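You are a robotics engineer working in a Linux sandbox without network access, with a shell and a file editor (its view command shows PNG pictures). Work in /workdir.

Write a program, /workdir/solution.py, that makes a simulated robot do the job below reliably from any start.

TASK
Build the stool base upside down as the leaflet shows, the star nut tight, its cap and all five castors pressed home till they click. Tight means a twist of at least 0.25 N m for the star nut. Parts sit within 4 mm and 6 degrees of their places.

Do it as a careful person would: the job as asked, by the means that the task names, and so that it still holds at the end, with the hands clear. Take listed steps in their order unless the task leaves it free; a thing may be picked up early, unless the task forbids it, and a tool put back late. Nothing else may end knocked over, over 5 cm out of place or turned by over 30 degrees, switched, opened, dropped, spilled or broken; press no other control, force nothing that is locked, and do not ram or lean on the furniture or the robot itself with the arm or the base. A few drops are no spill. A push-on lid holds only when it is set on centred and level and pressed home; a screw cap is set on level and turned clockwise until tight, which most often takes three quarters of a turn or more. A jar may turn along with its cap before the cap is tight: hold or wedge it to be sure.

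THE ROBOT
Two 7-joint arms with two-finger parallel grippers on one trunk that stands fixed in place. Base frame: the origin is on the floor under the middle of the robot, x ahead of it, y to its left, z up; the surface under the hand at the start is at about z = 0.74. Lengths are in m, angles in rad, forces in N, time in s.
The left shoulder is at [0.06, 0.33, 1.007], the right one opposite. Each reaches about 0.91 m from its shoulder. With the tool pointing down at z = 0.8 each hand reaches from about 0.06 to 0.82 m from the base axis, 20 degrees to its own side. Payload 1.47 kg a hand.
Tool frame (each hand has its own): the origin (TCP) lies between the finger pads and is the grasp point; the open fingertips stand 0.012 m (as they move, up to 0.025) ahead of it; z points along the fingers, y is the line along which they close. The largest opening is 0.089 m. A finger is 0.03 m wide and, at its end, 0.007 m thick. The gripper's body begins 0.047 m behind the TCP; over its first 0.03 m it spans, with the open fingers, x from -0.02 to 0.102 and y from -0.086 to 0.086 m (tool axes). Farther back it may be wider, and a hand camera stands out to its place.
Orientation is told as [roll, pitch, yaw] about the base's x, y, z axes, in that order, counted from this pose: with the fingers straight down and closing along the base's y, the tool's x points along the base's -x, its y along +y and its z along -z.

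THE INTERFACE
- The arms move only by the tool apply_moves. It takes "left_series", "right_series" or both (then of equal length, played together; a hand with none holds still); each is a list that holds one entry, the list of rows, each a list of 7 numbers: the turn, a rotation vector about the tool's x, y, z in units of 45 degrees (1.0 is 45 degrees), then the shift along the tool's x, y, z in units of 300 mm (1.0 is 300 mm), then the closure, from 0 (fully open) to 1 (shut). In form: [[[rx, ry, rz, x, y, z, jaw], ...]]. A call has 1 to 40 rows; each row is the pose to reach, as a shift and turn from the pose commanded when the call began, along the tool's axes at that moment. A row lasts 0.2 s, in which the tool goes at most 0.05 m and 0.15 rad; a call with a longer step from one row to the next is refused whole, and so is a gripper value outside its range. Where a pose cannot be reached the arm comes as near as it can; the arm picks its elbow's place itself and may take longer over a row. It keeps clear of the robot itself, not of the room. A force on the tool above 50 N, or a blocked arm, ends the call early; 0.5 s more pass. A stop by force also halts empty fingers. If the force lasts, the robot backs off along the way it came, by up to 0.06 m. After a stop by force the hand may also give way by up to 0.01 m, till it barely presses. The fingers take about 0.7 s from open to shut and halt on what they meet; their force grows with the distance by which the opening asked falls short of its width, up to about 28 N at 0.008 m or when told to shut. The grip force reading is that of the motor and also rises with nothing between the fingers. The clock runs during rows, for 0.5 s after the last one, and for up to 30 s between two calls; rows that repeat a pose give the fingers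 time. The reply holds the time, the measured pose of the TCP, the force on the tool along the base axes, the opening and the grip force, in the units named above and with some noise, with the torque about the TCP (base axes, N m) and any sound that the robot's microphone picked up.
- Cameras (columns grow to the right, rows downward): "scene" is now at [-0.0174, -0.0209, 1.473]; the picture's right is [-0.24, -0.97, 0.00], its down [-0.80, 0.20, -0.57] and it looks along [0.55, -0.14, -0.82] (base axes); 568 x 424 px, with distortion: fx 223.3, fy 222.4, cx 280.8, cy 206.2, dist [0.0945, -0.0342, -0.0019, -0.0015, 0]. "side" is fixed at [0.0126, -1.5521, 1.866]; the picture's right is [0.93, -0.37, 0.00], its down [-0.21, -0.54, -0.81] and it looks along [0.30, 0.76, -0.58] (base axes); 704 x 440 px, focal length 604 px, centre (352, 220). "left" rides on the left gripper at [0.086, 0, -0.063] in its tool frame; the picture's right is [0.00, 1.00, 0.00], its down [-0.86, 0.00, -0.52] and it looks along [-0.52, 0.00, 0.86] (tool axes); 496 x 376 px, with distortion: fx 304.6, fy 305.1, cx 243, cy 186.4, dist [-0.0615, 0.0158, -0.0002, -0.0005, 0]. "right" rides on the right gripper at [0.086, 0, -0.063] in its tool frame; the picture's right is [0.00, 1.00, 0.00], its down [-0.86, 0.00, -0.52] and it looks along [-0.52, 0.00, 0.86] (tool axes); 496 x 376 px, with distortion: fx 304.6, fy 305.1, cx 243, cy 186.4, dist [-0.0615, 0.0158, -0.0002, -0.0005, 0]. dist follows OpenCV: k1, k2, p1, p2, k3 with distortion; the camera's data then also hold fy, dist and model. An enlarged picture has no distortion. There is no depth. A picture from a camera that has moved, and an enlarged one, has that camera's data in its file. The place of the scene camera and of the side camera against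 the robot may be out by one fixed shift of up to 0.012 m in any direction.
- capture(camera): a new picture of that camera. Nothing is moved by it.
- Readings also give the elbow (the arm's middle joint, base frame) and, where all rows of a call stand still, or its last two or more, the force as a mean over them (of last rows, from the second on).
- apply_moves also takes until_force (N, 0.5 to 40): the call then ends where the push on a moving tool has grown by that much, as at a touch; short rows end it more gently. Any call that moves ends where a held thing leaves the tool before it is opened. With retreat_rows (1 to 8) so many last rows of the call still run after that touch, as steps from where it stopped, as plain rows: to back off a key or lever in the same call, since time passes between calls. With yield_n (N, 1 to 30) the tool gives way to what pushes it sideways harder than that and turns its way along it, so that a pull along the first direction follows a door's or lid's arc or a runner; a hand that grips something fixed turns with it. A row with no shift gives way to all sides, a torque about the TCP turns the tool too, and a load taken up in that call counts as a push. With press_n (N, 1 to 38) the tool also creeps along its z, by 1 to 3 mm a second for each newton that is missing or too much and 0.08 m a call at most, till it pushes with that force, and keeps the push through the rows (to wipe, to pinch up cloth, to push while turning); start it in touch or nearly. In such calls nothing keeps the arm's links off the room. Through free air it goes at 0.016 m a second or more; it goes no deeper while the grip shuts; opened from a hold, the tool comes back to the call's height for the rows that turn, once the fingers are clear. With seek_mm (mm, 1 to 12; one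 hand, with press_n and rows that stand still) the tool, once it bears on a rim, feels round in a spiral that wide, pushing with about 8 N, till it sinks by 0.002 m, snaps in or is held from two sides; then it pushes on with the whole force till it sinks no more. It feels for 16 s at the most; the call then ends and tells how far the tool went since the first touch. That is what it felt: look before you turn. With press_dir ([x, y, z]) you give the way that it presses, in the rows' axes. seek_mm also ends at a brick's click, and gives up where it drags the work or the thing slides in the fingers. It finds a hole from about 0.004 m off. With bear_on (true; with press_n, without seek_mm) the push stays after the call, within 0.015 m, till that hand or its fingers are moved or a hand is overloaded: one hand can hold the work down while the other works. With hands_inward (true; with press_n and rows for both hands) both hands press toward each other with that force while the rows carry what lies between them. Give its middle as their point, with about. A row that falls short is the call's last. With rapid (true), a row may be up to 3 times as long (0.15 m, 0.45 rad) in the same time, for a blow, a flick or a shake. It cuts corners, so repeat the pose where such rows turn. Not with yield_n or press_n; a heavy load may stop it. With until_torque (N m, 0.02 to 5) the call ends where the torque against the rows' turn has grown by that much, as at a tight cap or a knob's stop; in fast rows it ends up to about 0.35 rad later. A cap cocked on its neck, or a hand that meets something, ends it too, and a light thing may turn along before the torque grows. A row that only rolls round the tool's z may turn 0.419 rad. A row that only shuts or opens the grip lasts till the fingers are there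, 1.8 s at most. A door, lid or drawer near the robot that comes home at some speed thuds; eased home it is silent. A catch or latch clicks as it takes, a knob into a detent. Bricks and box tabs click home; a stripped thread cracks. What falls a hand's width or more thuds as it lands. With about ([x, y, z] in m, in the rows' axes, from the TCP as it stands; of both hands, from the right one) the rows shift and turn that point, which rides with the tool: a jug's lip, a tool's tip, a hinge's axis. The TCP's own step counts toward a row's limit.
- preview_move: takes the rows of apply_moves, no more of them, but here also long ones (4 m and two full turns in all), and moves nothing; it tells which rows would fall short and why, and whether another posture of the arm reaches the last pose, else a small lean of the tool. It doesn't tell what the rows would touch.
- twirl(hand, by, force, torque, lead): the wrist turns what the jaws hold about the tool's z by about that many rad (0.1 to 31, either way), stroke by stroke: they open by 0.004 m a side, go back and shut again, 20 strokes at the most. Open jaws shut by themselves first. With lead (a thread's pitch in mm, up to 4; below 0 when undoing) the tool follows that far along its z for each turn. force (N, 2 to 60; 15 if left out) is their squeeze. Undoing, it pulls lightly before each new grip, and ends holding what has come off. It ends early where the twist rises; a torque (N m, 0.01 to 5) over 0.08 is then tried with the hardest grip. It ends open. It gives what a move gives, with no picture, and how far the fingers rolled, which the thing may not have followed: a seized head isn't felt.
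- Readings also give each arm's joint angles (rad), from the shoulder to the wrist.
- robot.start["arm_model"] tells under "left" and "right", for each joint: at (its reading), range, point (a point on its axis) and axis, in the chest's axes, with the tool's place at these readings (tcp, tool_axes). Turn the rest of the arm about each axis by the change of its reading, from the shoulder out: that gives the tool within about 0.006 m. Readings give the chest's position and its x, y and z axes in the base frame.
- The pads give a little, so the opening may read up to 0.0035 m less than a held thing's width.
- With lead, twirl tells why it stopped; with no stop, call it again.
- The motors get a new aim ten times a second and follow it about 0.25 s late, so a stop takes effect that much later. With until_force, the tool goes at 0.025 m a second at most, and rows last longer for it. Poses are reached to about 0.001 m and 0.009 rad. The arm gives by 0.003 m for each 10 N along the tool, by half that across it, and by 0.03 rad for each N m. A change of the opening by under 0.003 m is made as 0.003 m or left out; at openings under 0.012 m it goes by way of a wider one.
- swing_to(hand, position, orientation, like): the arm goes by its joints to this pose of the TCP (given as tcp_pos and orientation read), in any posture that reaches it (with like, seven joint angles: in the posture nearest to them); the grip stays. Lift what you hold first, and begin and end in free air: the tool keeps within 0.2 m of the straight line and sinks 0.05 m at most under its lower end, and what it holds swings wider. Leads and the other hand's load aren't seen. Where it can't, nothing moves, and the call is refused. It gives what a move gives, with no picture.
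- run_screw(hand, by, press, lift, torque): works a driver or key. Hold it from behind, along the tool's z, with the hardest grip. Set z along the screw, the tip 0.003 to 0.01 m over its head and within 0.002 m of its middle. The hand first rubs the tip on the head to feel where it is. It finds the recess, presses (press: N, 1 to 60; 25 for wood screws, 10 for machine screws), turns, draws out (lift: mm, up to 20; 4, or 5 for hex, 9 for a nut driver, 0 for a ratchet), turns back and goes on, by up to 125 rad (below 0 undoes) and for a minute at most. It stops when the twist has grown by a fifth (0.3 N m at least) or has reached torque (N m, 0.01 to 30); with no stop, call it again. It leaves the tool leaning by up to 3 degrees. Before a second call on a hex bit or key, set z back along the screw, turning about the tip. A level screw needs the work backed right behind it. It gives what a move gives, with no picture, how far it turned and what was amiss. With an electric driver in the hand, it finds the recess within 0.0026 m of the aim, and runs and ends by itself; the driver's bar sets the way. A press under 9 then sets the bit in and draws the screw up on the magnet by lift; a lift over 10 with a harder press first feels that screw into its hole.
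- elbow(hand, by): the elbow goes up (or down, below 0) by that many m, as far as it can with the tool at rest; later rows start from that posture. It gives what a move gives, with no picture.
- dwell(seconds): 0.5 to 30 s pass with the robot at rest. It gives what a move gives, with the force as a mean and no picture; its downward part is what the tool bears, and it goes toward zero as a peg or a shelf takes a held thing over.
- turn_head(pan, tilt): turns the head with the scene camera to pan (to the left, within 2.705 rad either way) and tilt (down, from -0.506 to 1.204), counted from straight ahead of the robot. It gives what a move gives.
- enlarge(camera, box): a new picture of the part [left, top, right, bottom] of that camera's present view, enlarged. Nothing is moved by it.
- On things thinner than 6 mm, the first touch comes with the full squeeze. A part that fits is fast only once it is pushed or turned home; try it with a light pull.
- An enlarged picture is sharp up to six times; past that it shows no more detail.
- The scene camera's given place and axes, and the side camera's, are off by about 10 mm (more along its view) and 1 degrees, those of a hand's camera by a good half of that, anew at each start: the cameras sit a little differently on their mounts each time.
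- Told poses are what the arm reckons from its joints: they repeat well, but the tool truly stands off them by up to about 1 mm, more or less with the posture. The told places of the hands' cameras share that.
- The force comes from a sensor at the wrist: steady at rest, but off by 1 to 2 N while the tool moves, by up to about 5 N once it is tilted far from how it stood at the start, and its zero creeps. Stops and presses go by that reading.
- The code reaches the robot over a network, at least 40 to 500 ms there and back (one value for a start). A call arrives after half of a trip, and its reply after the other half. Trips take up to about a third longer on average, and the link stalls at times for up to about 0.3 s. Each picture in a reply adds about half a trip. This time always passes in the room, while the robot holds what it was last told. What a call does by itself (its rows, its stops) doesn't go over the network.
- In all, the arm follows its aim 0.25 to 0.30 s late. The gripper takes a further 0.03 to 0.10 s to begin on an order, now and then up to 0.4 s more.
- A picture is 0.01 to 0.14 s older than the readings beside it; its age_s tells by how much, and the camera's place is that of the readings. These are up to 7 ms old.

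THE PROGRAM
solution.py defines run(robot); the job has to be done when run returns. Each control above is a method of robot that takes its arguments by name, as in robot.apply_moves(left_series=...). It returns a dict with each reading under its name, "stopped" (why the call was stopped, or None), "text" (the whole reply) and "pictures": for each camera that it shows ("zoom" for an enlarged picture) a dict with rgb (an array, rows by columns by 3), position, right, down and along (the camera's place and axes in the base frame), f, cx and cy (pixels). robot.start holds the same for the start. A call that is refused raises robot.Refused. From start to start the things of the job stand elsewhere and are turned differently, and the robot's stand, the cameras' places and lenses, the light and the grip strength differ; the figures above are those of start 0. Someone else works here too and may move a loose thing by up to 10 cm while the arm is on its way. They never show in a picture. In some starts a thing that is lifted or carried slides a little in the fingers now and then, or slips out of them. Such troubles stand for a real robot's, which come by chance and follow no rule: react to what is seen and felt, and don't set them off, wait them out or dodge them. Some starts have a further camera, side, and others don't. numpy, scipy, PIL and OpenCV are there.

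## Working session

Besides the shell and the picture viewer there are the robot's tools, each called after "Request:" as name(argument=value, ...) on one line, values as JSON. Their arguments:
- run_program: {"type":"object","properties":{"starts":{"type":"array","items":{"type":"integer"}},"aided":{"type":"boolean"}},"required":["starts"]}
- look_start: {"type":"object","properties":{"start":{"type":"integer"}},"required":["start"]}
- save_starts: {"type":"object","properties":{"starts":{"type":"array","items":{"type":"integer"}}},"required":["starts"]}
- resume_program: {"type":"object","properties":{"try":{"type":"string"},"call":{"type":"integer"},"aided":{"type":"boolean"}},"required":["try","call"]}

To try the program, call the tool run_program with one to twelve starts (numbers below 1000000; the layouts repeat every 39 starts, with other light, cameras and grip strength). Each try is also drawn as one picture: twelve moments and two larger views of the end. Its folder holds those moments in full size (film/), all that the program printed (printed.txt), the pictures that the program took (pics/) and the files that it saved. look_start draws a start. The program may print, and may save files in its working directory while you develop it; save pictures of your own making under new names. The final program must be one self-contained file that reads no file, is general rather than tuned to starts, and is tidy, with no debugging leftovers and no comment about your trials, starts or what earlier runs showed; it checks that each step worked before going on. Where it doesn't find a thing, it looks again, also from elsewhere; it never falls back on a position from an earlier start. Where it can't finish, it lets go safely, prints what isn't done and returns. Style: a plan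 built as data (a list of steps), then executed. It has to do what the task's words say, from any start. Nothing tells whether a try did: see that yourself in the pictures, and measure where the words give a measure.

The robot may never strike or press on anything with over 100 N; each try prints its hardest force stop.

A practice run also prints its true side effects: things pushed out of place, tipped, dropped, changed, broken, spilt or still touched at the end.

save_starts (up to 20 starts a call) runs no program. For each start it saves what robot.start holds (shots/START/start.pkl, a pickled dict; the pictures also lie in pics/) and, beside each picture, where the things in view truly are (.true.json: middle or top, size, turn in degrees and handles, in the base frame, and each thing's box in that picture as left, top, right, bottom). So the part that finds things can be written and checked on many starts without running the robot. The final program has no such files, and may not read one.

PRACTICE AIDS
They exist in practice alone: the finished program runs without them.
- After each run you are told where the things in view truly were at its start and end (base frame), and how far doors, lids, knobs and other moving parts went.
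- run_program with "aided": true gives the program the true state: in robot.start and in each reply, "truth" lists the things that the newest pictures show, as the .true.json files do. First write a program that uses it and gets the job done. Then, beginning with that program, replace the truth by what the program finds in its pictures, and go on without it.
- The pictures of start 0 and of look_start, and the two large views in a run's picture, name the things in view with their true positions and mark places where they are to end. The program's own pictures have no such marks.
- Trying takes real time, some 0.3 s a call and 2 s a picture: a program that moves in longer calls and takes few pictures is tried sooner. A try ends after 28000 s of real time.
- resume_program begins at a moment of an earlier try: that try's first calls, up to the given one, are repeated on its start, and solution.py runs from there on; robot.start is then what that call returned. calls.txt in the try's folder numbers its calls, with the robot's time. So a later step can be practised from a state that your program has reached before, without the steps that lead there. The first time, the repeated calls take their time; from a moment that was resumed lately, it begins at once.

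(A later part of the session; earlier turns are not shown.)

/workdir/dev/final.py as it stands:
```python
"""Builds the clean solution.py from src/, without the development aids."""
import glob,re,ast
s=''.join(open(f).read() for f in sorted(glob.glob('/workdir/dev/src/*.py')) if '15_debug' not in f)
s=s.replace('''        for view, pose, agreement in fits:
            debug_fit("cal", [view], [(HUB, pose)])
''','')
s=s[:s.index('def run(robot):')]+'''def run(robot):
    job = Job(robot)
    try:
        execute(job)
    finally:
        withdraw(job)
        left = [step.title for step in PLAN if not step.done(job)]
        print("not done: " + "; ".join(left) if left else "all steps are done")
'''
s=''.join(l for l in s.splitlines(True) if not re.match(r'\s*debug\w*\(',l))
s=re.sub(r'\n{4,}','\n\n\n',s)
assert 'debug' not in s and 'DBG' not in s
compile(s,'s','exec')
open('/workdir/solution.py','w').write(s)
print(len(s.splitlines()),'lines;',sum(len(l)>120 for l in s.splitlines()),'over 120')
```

Request:
run_program(starts=[354,391,394,397,400,403,406,409,412,415,418,421])

```text
start 354: the program ran to its end; ended at 1393 s after 623 calls; force stops 0; side effects: none; picture: runs/036_start354/film.png
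truly, at the start (base frame, m): base hub middle [0.527, 0.017, 0.778], turned -76.0 degrees; base leg middle [0.372, 0.35, 0.759], turned -93.0 degrees; base leg middle [0.448, 0.158, 0.759], turned -176.0 degrees; base leg middle [0.426, 0.385, 0.759], turned 88.0 degrees; base leg middle [0.849, 0.425, 0.759], turned 84.0 degrees; base leg middle [0.612, 0.403, 0.759], turned 110.0 degrees; clamp plate middle [0.729, -0.33, 0.747], turned 82.0 degrees; hub washer middle [0.707, 0.236, 0.759], turned -102.0 degrees; star nut middle [0.626, 0.181, 0.747], turned -103.0 degrees; grey castor middle [0.602, -0.165, 0.764], turned -84.0 degrees; grey castor middle [0.43, -0.46, 0.764], turned 30.0 degrees; grey castor middle [0.66, 0.056, 0.764], turned 157.0 degrees; grey castor middle [0.418, -0.102, 0.764], turned 91.0 degrees; grey castor middle [0.658, -0.468, 0.764], turned -38.0 degrees; castor block middle [0.496, -0.325, 0.754], turned -90.0 degrees
truly, at the end (base frame, m): base hub middle [0.534, 0.068, 0.778], turned 144.0 degrees; base leg middle [0.434, -0.001, 0.759], turned -144.0 degrees; base leg middle [0.435, 0.14, 0.759], turned 144.0 degrees; base leg middle [0.569, 0.184, 0.759], turned 72.0 degrees; base leg middle [0.652, 0.07, 0.759], turned 1.0 degrees; base leg middle [0.569, -0.045, 0.759], turned -72.0 degrees; clamp plate middle [0.532, 0.07, 0.785], turned 154.0 degrees; hub washer middle [0.532, 0.069, 0.792], turned 92.0 degrees; star nut middle [0.532, 0.069, 0.801], turned -118.0 degrees; thread cap middle [0.532, 0.069, 0.815], turned 30.0 degrees; grey castor middle [0.375, 0.169, 0.789], turned -87.0 degrees; grey castor middle [0.607, -0.118, 0.789], turned -8.0 degrees; grey castor middle [0.579, 0.246, 0.789], turned -147.0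 degrees; grey castor middle [0.389, -0.046, 0.789], turned -8.0 degrees; grey castor middle [0.711, 0.073, 0.789], turned 172.0 degrees; castor block middle [0.496, -0.325, 0.754], turned -90.0 degrees
drop the five legs into the hub: the fingers did not close on the leg
all steps are done

start 391: the program ran to its end; ended at 1705 s after 624 calls; force stops 0; side effects: none; picture: runs/036_start391/film.png
truly, at the start (base frame, m): base hub middle [0.456, -0.099, 0.778], turned 88.0 degrees; base leg middle [0.367, 0.12, 0.759], turned -78.0 degrees; base leg middle [0.285, 0.228, 0.759], turned -79.0 degrees; base leg middle [0.468, 0.083, 0.759], turned -94.0 degrees; base leg middle [0.617, -0.096, 0.759], turned -59.0 degrees; base leg middle [0.503, 0.331, 0.759], turned -106.0 degrees; clamp plate middle [0.646, -0.533, 0.747], turned -169.0 degrees; hub washer middle [0.629, 0.138, 0.759], turned -100.0 degrees; star nut middle [0.783, 0.27, 0.747], turned -146.0 degrees; thread cap middle [0.535, 0.018, 0.746], turned 83.0 degrees; grey castor middle [0.36, -0.323, 0.764], turned -108.0 degrees; grey castor middle [0.476, -0.28, 0.764], turned 29.0 degrees; grey castor middle [0.579, -0.279, 0.764], turned 58.0 degrees; grey castor middle [0.309, -0.1, 0.764], turned -92.0 degrees; grey castor middle [0.499, -0.379, 0.764], turned -36.0 degrees; castor block middle [0.401, -0.489, 0.754], turned -96.0 degrees
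truly, at the end (base frame, m): base hub middle [0.461, -0.08, 0.778], turned 83.0 degrees; base leg middle [0.579, -0.053, 0.759], turned 12.0 degrees; base leg middle [0.52, -0.182, 0.759], turned -61.0 degrees; base leg middle [0.477, 0.042, 0.759], turned 83.0 degrees; base leg middle [0.381, -0.166, 0.759], turned -132.0 degrees; base leg middle [0.352, -0.028, 0.759], turned 156.0 degrees; clamp plate middle [0.461, -0.077, 0.785], turned -98.0 degrees; hub washer middle [0.461, -0.077, 0.792], turned -28.0 degrees; star nut middle [0.461, -0.077, 0.801], turned -2.0 degrees; thread cap middle [0.461, -0.077, 0.815], turned 56.0 degrees; grey castor middle [0.657, -0.023, 0.789], turned 72.0 degrees; grey castor middle [0.297, -0.005, 0.789], turned -30.0 degrees; grey castor middle [0.336, -0.237, 0.789], turned -69.0 degrees; grey castor middle [0.5, 0.11, 0.789], turned -26.0 degrees; grey castor middle [0.545, -0.236, 0.789], turned 134.0 degrees; castor block middle [0.401, -0.489, 0.754], turned -96.0 degrees
all steps are done

start 394: the program ran to its end; ended at 1266 s after 613 calls; force stops 0; side effects: none; picture: runs/036_start394/film.png
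truly, at the start (base frame, m): base hub middle [0.649, -0.004, 0.778], turned 42.0 degrees; base leg middle [0.387, 0.389, 0.759], turned -100.0 degrees; base leg middle [0.446, 0.095, 0.759], turned 7.0 degrees; base leg middle [0.484, 0.368, 0.759], turned -82.0 degrees; base leg middle [0.559, 0.264, 0.759], turned 89.0 degrees; base leg middle [0.615, 0.336, 0.759], turned -88.0 degrees; clamp plate middle [0.673, -0.459, 0.747], turned 145.0 degrees; hub washer middle [0.694, 0.255, 0.759], turned -89.0 degrees; star nut middle [0.799, 0.321, 0.747], turned -65.0 degrees; thread cap middle [0.685, 0.172, 0.746], turned -98.0 degrees; grey castor middle [0.44, -0.077, 0.764], turned 54.0 degrees; grey castor middle [0.519, -0.524, 0.764], turned 121.0 degrees; grey castor middle [0.483, -0.244, 0.764], turned -84.0 degrees; grey castor middle [0.361, -0.171, 0.764], turned -75.0 degrees; grey castor middle [0.575, -0.215, 0.764], turned -15.0 degrees; castor block middle [0.446, -0.375, 0.754], turned -90.0 degrees
truly, at the end (base frame, m): base hub middle [0.511, 0.017, 0.778], turned 128.0 degrees; base leg middle [0.514, -0.101, 0.759], turned -88.0 degrees; base leg middle [0.435, 0.113, 0.759], turned 129.0 degrees; base leg middle [0.625, -0.014, 0.759], turned -16.0 degrees; base leg middle [0.576, 0.119, 0.759], turned 56.0 degrees; base leg middle [0.397, -0.023, 0.759], turned -160.0 degrees; clamp plate middle [0.509, 0.019, 0.785], turned -118.0 degrees; hub washer middle [0.509, 0.018, 0.792], turned -50.0 degrees; star nut middle [0.51, 0.019, 0.801], turned 108.0 degrees; thread cap middle [0.51, 0.019, 0.815], turned 179.0 degrees; grey castor middle [0.323, -0.064, 0.789], turned -105.0 degrees; grey castor middle [0.682, -0.04, 0.789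], turned -164.0 degrees; grey castor middle [0.39, 0.156, 0.789], turned -84.0 degrees; grey castor middle [0.621, 0.196, 0.789], turned 76.0 degrees; grey castor middle [0.531, -0.182, 0.789], turned -24.0 degrees; castor block middle [0.446, -0.375, 0.754], turned -90.0 degrees
drop the five legs into the hub: the leg is no longer where it was
all steps are done

start 397: the program ran to its end; ended at 1551 s after 664 calls; force stops 0; side effects: none; picture: runs/036_start397/film.png
truly, at the start (base frame, m): base hub middle [0.542, -0.097, 0.778], turned 4.0 degrees; base leg middle [0.35, 0.325, 0.759], turned 87.0 degrees; base leg middle [0.45, 0.235, 0.759], turned 89.0 degrees; base leg middle [0.549, 0.335, 0.759], turned 122.0 degrees; base leg middle [0.48, 0.094, 0.759], turned -9.0 degrees; base leg middle [0.432, 0.019, 0.759], turned -177.0 degrees; clamp plate middle [0.828, -0.391, 0.747], turned 24.0 degrees; hub washer middle [0.672, 0.136, 0.759], turned -98.0 degrees; star nut middle [0.684, 0.027, 0.747], turned -158.0 degrees; thread cap middle [0.57, 0.162, 0.746], turned -18.0 degrees; grey castor middle [0.563, -0.234, 0.764], turned -146.0 degrees; grey castor middle [0.416, -0.224, 0.764], turned -11.0 degrees; grey castor middle [0.397, -0.092, 0.764], turned -61.0 degrees; grey castor middle [0.638, -0.452, 0.764], turned 28.0 degrees; grey castor middle [0.662, -0.301, 0.764], turned 6.0 degrees; castor block middle [0.446, -0.425, 0.754], turned -90.0 degrees
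truly, at the end (base frame, m): base hub middle [0.496, 0.055, 0.778], turned 73.0 degrees; base leg middle [0.531, 0.172, 0.759], turned 73.0 degrees; base leg middle [0.616, 0.06, 0.759], turned 1.0 degrees; base leg middle [0.399, 0.126, 0.759], turned 144.0 degrees; base leg middle [0.536, -0.056, 0.759], turned -70.0 degrees; base leg middle [0.4, -0.015, 0.759], turned -144.0 degrees; clamp plate middle [0.496, 0.056, 0.785], turned 69.0 degrees; hub washer middle [0.496, 0.057, 0.792], turned -77.0 degrees; star nut middle [0.496, 0.057, 0.801], turned -57.0 degrees; thread cap middle [0.496, 0.057, 0.815], turned 40.0 degrees; grey castor middle [0.553, -0.14, 0.789], turned -121.0 degrees; grey castor middle [0.699, 0.075, 0.789], turned 60.0 degrees; grey castor middle [0.34, 0.155, 0.789], turned -80.0 degrees; grey castor middle [0.333, -0.073, 0.789], turned -118.0 degrees; grey castor middle [0.555, 0.259, 0.789], turned 80.0 degrees; castor block middle [0.446, -0.425, 0.754], turned -90.0 degrees
all steps are done

start 400: the program ran to its end; ended at 1751 s after 680 calls; force stops 0; side effects: none; picture: runs/036_start400/film.png
truly, at the start (base frame, m): base hub middle [0.603, -0.058, 0.778], turned 65.0 degrees; base leg middle [0.366, 0.338, 0.759], turned 122.0 degrees; base leg middle [0.419, 0.151, 0.759], turned 165.0 degrees; base leg middle [0.386, -0.029, 0.759], turned 4.0 degrees; base leg middle [0.48, 0.321, 0.759], turned 87.0 degrees; base leg middle [0.547, 0.231, 0.759], turned 86.0 degrees; clamp plate middle [0.703, -0.35, 0.747], turned 116.0 degrees; hub washer middle [0.643, 0.277, 0.759], turned -107.0 degrees; star nut middle [0.56, 0.077, 0.747], turned -64.0 degrees; thread cap middle [0.64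, 0.39, 0.75], turned -31.0 degrees; grey castor middle [0.599, -0.196, 0.764], turned 94.0 degrees; grey castor middle [0.564, -0.415, 0.764], turned 27.0 degrees; grey castor middle [0.492, -0.202, 0.764], turned 68.0 degrees; grey castor middle [0.281, -0.525, 0.764], turned 60.0 degrees; grey castor middle [0.321, -0.174, 0.764], turned -133.0 degrees; castor block middle [0.396, -0.375, 0.754], turned -90.0 degrees
truly, at the end (base frame, m): base hub middle [0.455, 0.017, 0.778], turned 132.0 degrees; base leg middle [0.571, -0.005, 0.759], turned -11.0 degrees; base leg middle [0.467, -0.1, 0.759], turned -83.0 degrees; base leg middle [0.343, -0.029, 0.759], turned -156.0 degrees; base leg middle [0.373, 0.108, 0.759], turned 132.0 degrees; base leg middle [0.513, 0.123, 0.759], turned 60.0 degrees; clamp plate middle [0.453, 0.019, 0.785], turned -124.0 degrees; hub washer middle [0.453, 0.018, 0.792], turned 114.0 degrees; star nut middle [0.453, 0.019, 0.801], turned -66.0 degrees; thread cap middle [0.453, 0.019, 0.815], turned 70.0 degrees; grey castor middle [0.656, -0.01, 0.789], turned 40.0 degrees; grey castor middle [0.272, -0.075, 0.789], turned -100.0 degrees; grey castor middle [0.483, -0.188, 0.789], turned -59.0 degrees; grey castor middle [0.326, 0.149, 0.789], turned -80.0 degrees; grey castor middle [0.548, 0.203, 0.789], turned 100.0 degrees; castor block middle [0.396, -0.375, 0.754], turned -90.0 degrees
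set the hub where the base has room: the leg met something on its way down
all steps are done

start 403: the program ran to its end; ended at 1478 s after 626 calls; force stops 0; side effects: none; picture: runs/036_start403/film.png
truly, at the start (base frame, m): base hub middle [0.451, 0.041, 0.778], turned 154.0 degrees; base leg middle [0.35, 0.227, 0.759], turned 95.0 degrees; base leg middle [0.42, 0.383, 0.759], turned 89.0 degrees; base leg middle [0.489, 0.375, 0.759], turned 91.0 degrees; base leg middle [0.58, 0.321, 0.759], turned 103.0 degrees; base leg middle [0.604, 0.052, 0.759], turned -120.0 degrees; clamp plate middle [0.621, -0.127, 0.747], turned -123.0 degrees; hub washer middle [0.71, 0.236, 0.759], turned -89.0 degrees; star nut middle [0.737, 0.471, 0.747], turned -61.0 degrees; thread cap middle [0.783, 0.345, 0.746], turned 17.0 degrees; grey castor middle [0.374, -0.446, 0.764], turned -135.0 degrees; grey castor middle [0.484, -0.177, 0.764], turned 119.0 degrees; grey castor middle [0.633, -0.431, 0.764], turned -123.0 degrees; grey castor middle [0.367, -0.161, 0.764], turned -92.0 degrees; grey castor middle [0.651, -0.324, 0.764], turned 158.0 degrees; castor block middle [0.446, -0.325, 0.754], turned -90.0 degrees
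truly, at the end (base frame, m): base hub middle [0.472, 0.044, 0.778], turned 132.0 degrees; base leg middle [0.482, -0.073, 0.759], turned -85.0 degrees; base leg middle [0.588, 0.023, 0.759], turned -11.0 degrees; base leg middle [0.361, -0.003, 0.759], turned -156.0 degrees; base leg middle [0.39, 0.135, 0.759], turned 132.0 degrees; base leg middle [0.53, 0.151, 0.759], turned 60.0 degrees; clamp plate middle [0.47, 0.046, 0.785], turned -175.0 degrees; hub washer middle [0.47, 0.046, 0.792], turned 93.0 degrees; star nut middle [0.47, 0.046, 0.801], turned -111.0 degrees; thread cap middle [0.47, 0.046, 0.815], turned 84.0 degrees; grey castor middle [0.646, 0.011, 0.789], turned 170.0 degrees; grey castor middle [0.556, 0.204, 0.789], turned -134.0 degrees; grey castor middle [0.499, -0.16, 0.789], turned -52.0 degrees; grey castor middle [0.339, 0.175, 0.789], turned -91.0 degrees; grey castor middle [0.299, -0.019, 0.789], turned 67.0 degrees; castor block middle [0.446, -0.325, 0.754], turned -90.0 degrees
press the five castors home: the castor is not seen in its place
all steps are done

start 406: the program ran to its end; ended at 1477 s after 606 calls; force stops 0; side effects: none; picture: runs/036_start406/film.png
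truly, at the start (base frame, m): base hub middle [0.558, -0.065, 0.778], turned -135.0 degrees; base leg middle [0.521, 0.09, 0.759], turned 9.0 degrees; base leg middle [0.477, 0.225, 0.759], turned -122.0 degrees; base leg middle [0.585, 0.255, 0.759], turned 95.0 degrees; base leg middle [0.694, 0.225, 0.759], turned -69.0 degrees; base leg middle [0.811, 0.384, 0.759], turned -1.0 degrees; clamp plate middle [0.683, -0.236, 0.747], turned -159.0 degrees; hub washer middle [0.829, 0.172, 0.759], turned -83.0 degrees; star nut middle [0.696, -0.043, 0.747], turned 112.0 degrees; thread cap middle [0.738, 0.037, 0.746], turned 19.0 degrees; grey castor middle [0.711, -0.41, 0.764], turned 117.0 degrees; grey castor middle [0.72, -0.549, 0.764], turned 6.0 degrees; grey castor middle [0.523, -0.227, 0.764], turned 107.0 degrees; grey castor middle [0.451, -0.561, 0.764], turned -24.0 degrees; grey castor middle [0.589, -0.59, 0.764], turned -113.0 degrees; castor block middle [0.546, -0.425, 0.754], turned -90.0 degrees
truly, at the end (base frame, m): base hub middle [0.578, -0.11, 0.778], turned 0.0 degrees; base leg middle [0.483, -0.04, 0.759], turned 144.0 degrees; base leg middle [0.617, 0.004, 0.759], turned 72.0 degrees; base leg middle [0.7, -0.11, 0.759], turned 1.0 degrees; base leg middle [0.483, -0.181, 0.759], turned -144.0 degrees; base leg middle [0.617, -0.225, 0.759], turned -72.0 degrees; clamp plate middle [0.58, -0.11, 0.785], turned 32.0 degrees; hub washer middle [0.579, -0.11, 0.792], turned -46.0 degrees; star nut middle [0.58, -0.11, 0.801], turned 122.0 degrees; thread cap middle [0.58, -0.11, 0.815], turned -42.0 degrees; grey castor middle [0.783, -0.095, 0.789], turned 59.0 degrees; grey castor middle [0.652, -0.306, 0.789], turned -38.0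 degrees; grey castor middle [0.649, 0.088, 0.789], turned 59.0 degrees; grey castor middle [0.415, -0.238, 0.789], turned -121.0 degrees; grey castor middle [0.437, -0.002, 0.789], turned -21.0 degrees; castor block middle [0.546, -0.425, 0.754], turned -90.0 degrees
all steps are done

start 409: the program ran to its end; ended at 1842 s after 800 calls; force stops 0; side effects: none; picture: runs/036_start409/film.png
truly, at the start (base frame, m): base hub middle [0.625, 0.022, 0.778], turned 138.0 degrees; base leg middle [0.458, 0.075, 0.759], turned 78.0 degrees; base leg middle [0.506, 0.306, 0.759], turned 167.0 degrees; base leg middle [0.511, 0.437, 0.759], turned 158.0 degrees; base leg middle [0.642, 0.28, 0.759], turned -85.0 degrees; base leg middle [0.709, 0.334, 0.759], turned 90.0 degrees; clamp plate middle [0.745, -0.158, 0.747], turned 88.0 degrees; hub washer middle [0.816, 0.314, 0.759], turned -87.0 degrees; star nut middle [0.762, -0.008, 0.747], turned 61.0 degrees; thread cap middle [0.825, 0.136, 0.746], turned -88.0 degrees; grey castor middle [0.511, -0.199, 0.764], turned -98.0 degrees; grey castor middle [0.585, -0.122, 0.764], turned 108.0 degrees; grey castor middle [0.654, -0.305, 0.779], turned -152.0 degrees; grey castor middle [0.467, -0.099, 0.764], turned 73.0 degrees; grey castor middle [0.689, -0.501, 0.764], turned -175.0 degrees; castor block middle [0.546, -0.325, 0.754], turned -90.0 degrees
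truly, at the end (base frame, m): base hub middle [0.59, 0.047, 0.778], turned 5.0 degrees; base leg middle [0.49, 0.11, 0.759], turned 148.0 degrees; base leg middle [0.637, -0.064, 0.759], turned -69.0 degrees; base leg middle [0.713, 0.056, 0.759], turned 4.0 degrees; base leg middle [0.622, 0.164, 0.759], turned 75.0 degrees; base leg middle [0.503, -0.032, 0.759], turned -138.0 degrees; clamp plate middle [0.592, 0.048, 0.785], turned 132.0 degrees; hub washer middle [0.593, 0.047, 0.792], turned 17.0 degrees; star nut middle [0.593, 0.047, 0.801], turned -101.0 degrees; thread cap middle [0.593, 0.047, 0.815], turned -164.0 degrees; grey castor middle [0.411, 0.148, 0.789], turned -176.0 degrees; grey castor middle [0.775, 0.07, 0.789], turned 145.0 degrees; grey castor middle [0.649, -0.141, 0.789], turned -155.0 degrees; grey castor middle [0.462, -0.08, 0.789], turned 5.0 degrees; grey castor middle [0.637, 0.251, 0.789], turned 104.0 degrees
drop the five legs into the hub: the leg slipped out of the fingers
press the five castors home: the castor slipped out of the fingers
all steps are done

start 412: the program ran to its end; ended at 1409 s after 636 calls; force stops 0; side effects: none; picture: runs/036_start412/film.png
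truly, at the start (base frame, m): base hub middle [0.397, 0.005, 0.778], turned 99.0 degrees; base leg middle [0.27, 0.175, 0.759], turned -45.0 degrees; base leg middle [0.265, 0.381, 0.759], turned 72.0 degrees; base leg middle [0.39, 0.3, 0.759], turned -93.0 degrees; base leg middle [0.45, 0.287, 0.759], turned 87.0 degrees; base leg middle [0.517, 0.342, 0.759], turned 93.0 degrees; clamp plate middle [0.687, -0.351, 0.747], turned 177.0 degrees; hub washer middle [0.59, 0.271, 0.759], turned -88.0 degrees; star nut middle [0.539, 0.178, 0.747], turned 35.0 degrees; thread cap middle [0.388, 0.129, 0.746], turned -146.0 degrees; grey castor middle [0.553, -0.075, 0.764], turned -135.0 degrees; grey castor middle [0.293, -0.181, 0.764], turned 175.0 degrees; grey castor middle [0.54, -0.24, 0.764], turned 130.0 degrees; grey castor middle [0.408, -0.156, 0.764], turned 84.0 degrees; grey castor middle [0.321, -0.487, 0.764], turned -162.0 degrees; leaflet middle [0.714, -0.008, 0.873], turned -89.0 degrees
truly, at the end (base frame, m): base hub middle [0.4, 0.002, 0.778], turned 98.0 degrees; base leg middle [0.507, 0.057, 0.759], turned 26.0 degrees; base leg middle [0.342, -0.1, 0.759], turned -119.0 degrees; base leg middle [0.282, 0.028, 0.759], turned 169.0 degrees; base leg middle [0.482, -0.082, 0.759], turned -46.0 degrees; base leg middle [0.384, 0.124, 0.759], turned 97.0 degrees; clamp plate middle [0.399, 0.005, 0.785], turned 162.0 degrees; hub washer middle [0.399, 0.005, 0.792], turned 15.0 degrees; star nut middle [0.4, 0.005, 0.801], turned -174.0 degrees; thread cap middle [0.4, 0.005, 0.815], turned -59.0 degrees; grey castor middle [0.218, 0.03, 0.789], turned -53.0 degrees; grey castor middle [0.52, -0.143, 0.789], turned -154.0 degrees;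 grey castor middle [0.309, -0.181, 0.789], turned -74.0 degrees; grey castor middle [0.586, 0.101, 0.789], turned 45.0 degrees; grey castor middle [0.368, 0.184, 0.789], turned -116.0 degrees; castor block middle [0.346, -0.325, 0.754], turned -90.0 degrees
all steps are done

start 415: the program ran to its end; ended at 1483 s after 647 calls; force stops 0; side effects: none; picture: runs/036_start415/film.png
truly, at the start (base frame, m): base hub middle [0.641, -0.088, 0.778], turned -135.0 degrees; base leg middle [0.464, 0.132, 0.759], turned 82.0 degrees; base leg middle [0.42, 0.434, 0.759], turned 38.0 degrees; base leg middle [0.823, 0.311, 0.759], turned 75.0 degrees; base leg middle [0.636, 0.134, 0.759], turned 169.0 degrees; base leg middle [0.576, 0.378, 0.759], turned 63.0 degrees; clamp plate middle [0.381, -0.14, 0.747], turned 162.0 degrees; hub washer middle [0.704, 0.278, 0.759], turned -99.0 degrees; star nut middle [0.726, 0.42, 0.755], turned 43.0 degrees; thread cap middle [0.528, 0.04, 0.746], turned -113.0 degrees; grey castor middle [0.528, -0.23, 0.764], turned 55.0 degrees; grey castor middle [0.625, -0.372, 0.764], turned -11.0 degrees; grey castor middle [0.375, -0.558, 0.764], turned -143.0 degrees; grey castor middle [0.531, -0.52, 0.764], turned 84.0 degrees; grey castor middle [0.5, -0.049, 0.764], turned 172.0 degrees; castor block middle [0.446, -0.375, 0.754], turned -90.0 degrees
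truly, at the end (base frame, m): base hub middle [0.522, -0.019, 0.778], turned -40.0 degrees; base leg middle [0.496, 0.096, 0.759], turned 103.0 degrees; base leg middle [0.617, -0.097, 0.759], turned -39.0 degrees; base leg middle [0.625, 0.043, 0.759], turned 32.0 degrees; base leg middle [0.404, -0.012, 0.759], turned 176.0 degrees; base leg middle [0.48, -0.132, 0.759], turned -111.0 degrees; clamp plate middle [0.524, -0.021, 0.785], turned 53.0 degrees; hub washer middle [0.524, -0.02, 0.792], turned -128.0 degrees; star nut middle [0.524, -0.021, 0.801], turned -58.0 degrees; thread cap middle [0.524, -0.021, 0.815], turned -100.0 degrees; grey castor middle [0.343, -0.014, 0.789], turned -28.0 degrees; grey castor middle [0.693, 0.098, 0.789], turned 71.0 degrees; grey castor middle [0.69, -0.141, 0.789], turned 11.0 degrees; grey castor middle [0.475, 0.154, 0.789], turned -109.0 degrees; grey castor middle [0.458, -0.217, 0.789], turned -68.0 degrees; castor block middle [0.446, -0.375, 0.754], turned -90.0 degrees
all steps are done

start 418: the program ran to its end; ended at 1486 s after 628 calls; force stops 0; side effects: none; picture: runs/036_start418/film.png
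truly, at the start (base frame, m): base hub middle [0.322, -0.036, 0.778], turned 168.0 degrees; base leg middle [0.296, 0.189, 0.759], turned 103.0 degrees; base leg middle [0.283, 0.389, 0.759], turned 117.0 degrees; base leg middle [0.39, 0.349, 0.759], turned 95.0 degrees; base leg middle [0.459, 0.459, 0.759], turned -90.0 degrees; base leg middle [0.512, 0.374, 0.759], turned 90.0 degrees; clamp plate middle [0.638, -0.364, 0.747], turned -13.0 degrees; hub washer middle [0.613, 0.309, 0.759], turned -119.0 degrees; star nut middle [0.384, 0.181, 0.747], turned 68.0 degrees; thread cap middle [0.582, 0.077, 0.746], turned 107.0 degrees; grey castor middle [0.552, -0.221, 0.764], turned 2.0 degrees; grey castor middle [0.315, -0.498, 0.764], turned -82.0 degrees; grey castor middle [0.478, 0.027, 0.764], turned -50.0 degrees; grey castor middle [0.279, -0.179, 0.764], turned -58.0 degrees; grey castor middle [0.503, -0.109, 0.764], turned 105.0 degrees; castor block middle [0.346, -0.325, 0.754], turned -90.0 degrees
truly, at the end (base frame, m): base hub middle [0.405, -0.019, 0.778], turned -149.0 degrees; base leg middle [0.45, 0.09, 0.759], turned 67.0 degrees; base leg middle [0.313, 0.059, 0.759], turned 139.0 degrees; base leg middle [0.428, -0.138, 0.759], turned -78.0 degrees; base leg middle [0.299, -0.081, 0.759], turned -150.0 degrees; base leg middle [0.522, -0.032, 0.759], turned -6.0 degrees; clamp plate middle [0.403, -0.021, 0.785], turned -55.0 degrees; hub washer middle [0.403, -0.021, 0.792], turned 149.0 degrees; star nut middle [0.403, -0.021, 0.801], turned -8.0 degrees; thread cap middle [0.403, -0.021, 0.815], turned 134.0 degrees; grey castor middle [0.448, -0.226, 0.789], turned -73.0 degrees; grey castor middle [0.489, 0.17, 0.789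], turned 47.0 degrees; grey castor middle [0.61, -0.032, 0.789], turned 27.0 degrees; grey castor middle [0.234, -0.134, 0.789], turned -90.0 degrees; grey castor middle [0.27, 0.1, 0.789], turned -33.0 degrees; castor block middle [0.346, -0.325, 0.754], turned -90.0 degrees
drop the five legs into the hub: the leg is no longer where it was
all steps are done

start 421: the program ran to its end; ended at 1383 s after 601 calls; force stops 0; side effects: none; picture: runs/036_start421/film.png
truly, at the start (base frame, m): base hub middle [0.473, -0.021, 0.778], turned 38.0 degrees; base leg middle [0.355, 0.292, 0.759], turned -92.0 degrees; base leg middle [0.428, 0.265, 0.759], turned 87.0 degrees; base leg middle [0.489, 0.35, 0.759], turned 89.0 degrees; base leg middle [0.549, 0.302, 0.759], turned 85.0 degrees; base leg middle [0.62, 0.308, 0.759], turned 91.0 degrees; clamp plate middle [0.718, -0.41, 0.747], turned 117.0 degrees; hub washer middle [0.695, 0.176, 0.759], turned -85.0 degrees; star nut middle [0.608, 0.129, 0.747], turned 162.0 degrees; thread cap middle [0.686, 0.27, 0.754], turned -22.0 degrees; grey castor middle [0.484, -0.171, 0.764], turned 134.0 degrees; grey castor middle [0.377, -0.173, 0.764], turned -136.0 degrees; grey castor middle [0.346, -0.061, 0.764], turned 177.0 degrees; grey castor middle [0.619, -0.275, 0.764], turned -44.0 degrees; grey castor middle [0.653, -0.149, 0.764], turned 119.0 degrees; castor block middle [0.446, -0.375, 0.754], turned -90.0 degrees
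truly, at the end (base frame, m): base hub middle [0.502, 0.001, 0.778], turned -61.0 degrees; base leg middle [0.621, 0.024, 0.759], turned 12.0 degrees; base leg middle [0.519, 0.118, 0.759], turned 82.0 degrees; base leg middle [0.563, -0.105, 0.759], turned -59.0 degrees; base leg middle [0.422, -0.089, 0.759], turned -132.0 degrees; base leg middle [0.394, 0.049, 0.759], turned 155.0 degrees; clamp plate middle [0.504, -0.001, 0.785], turned 68.0 degrees; hub washer middle [0.503, -0.001, 0.792], turned 108.0 degrees; star nut middle [0.503, -0.001, 0.801], turned -177.0 degrees; thread cap middle [0.503, -0.001, 0.815], turned 171.0 degrees; grey castor middle [0.52, 0.18, 0.789], turned -128.0 degrees; grey castor middle [0.588, -0.177, 0.789], turned -149.0 degrees; grey castor middle [0.378, -0.16, 0.789], turned -69.0 degrees; grey castor middle [0.342, 0.078, 0.789], turned -9.0 degrees; grey castor middle [0.699, 0.054, 0.789], turned 72.0 degrees; castor block middle [0.446, -0.375, 0.754], turned -90.0 degrees
all steps are done
```

```bash
cd /workdir/dev; python3 final.py; python3 lint.py; wc -l ../solution.py; diff ../solution.py final_c.py && echo same; head -60 ../solution.py
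```

```text
2471 lines; 0 over 120
'ft else "all steps are done")\n'
2471 ../solution.py
same
"""Builds the stool base upside down: legs, clamp plate, washer, star nut, cap, castors.

The hand cameras survey the bench and are calibrated on the hub.  Every part is located by fitting the
edges of its model to pictures, on the bench and again in the fingers.  The job is a list of steps
(PLAN); each step is checked before the next one begins.  Lengths are in metres unless marked as mm.
"""
import itertools
from contextlib import suppress
from dataclasses import dataclass, field, replace
from functools import cached_property, lru_cache

import cv2
import numpy as np
from scipy.optimize import least_squares
from scipy.spatial import ConvexHull
from scipy.spatial.transform import Rotation

MM = 0.001
DEG = np.pi / 180
HANDS = ("left", "right")
X, Y, Z = np.eye(3)


class Trouble(Exception):
    """A step did not work as planned."""


class Refusal(Trouble):
    """The robot refused a call, and nothing moved."""


# ---------------------------------------------------------------------------------------------- poses


def turn(axis, angle=1.0):
    """The pose that turns about an axis through the origin."""
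    pose = np.eye(4)
    pose[:3, :3] = cv2.Rodrigues(np.asarray(axis, float) * angle)[0]
    return pose


def shift(x=0.0, y=0.0, z=0.0):
    pose = np.eye(4)
    pose[:3, 3] = x, y, z
    return pose


def frame(origin, x, y, z):
    pose = np.eye(4)
    pose[:3] = np.column_stack([x, y, z, origin])
    return pose


def inv(pose):
    return np.linalg.inv(pose)


def carry(pose, points):
    """The points as moved by a pose."""
    return np.asarray(points) @ pose[:3, :3].T + pose[:3, 3]
```

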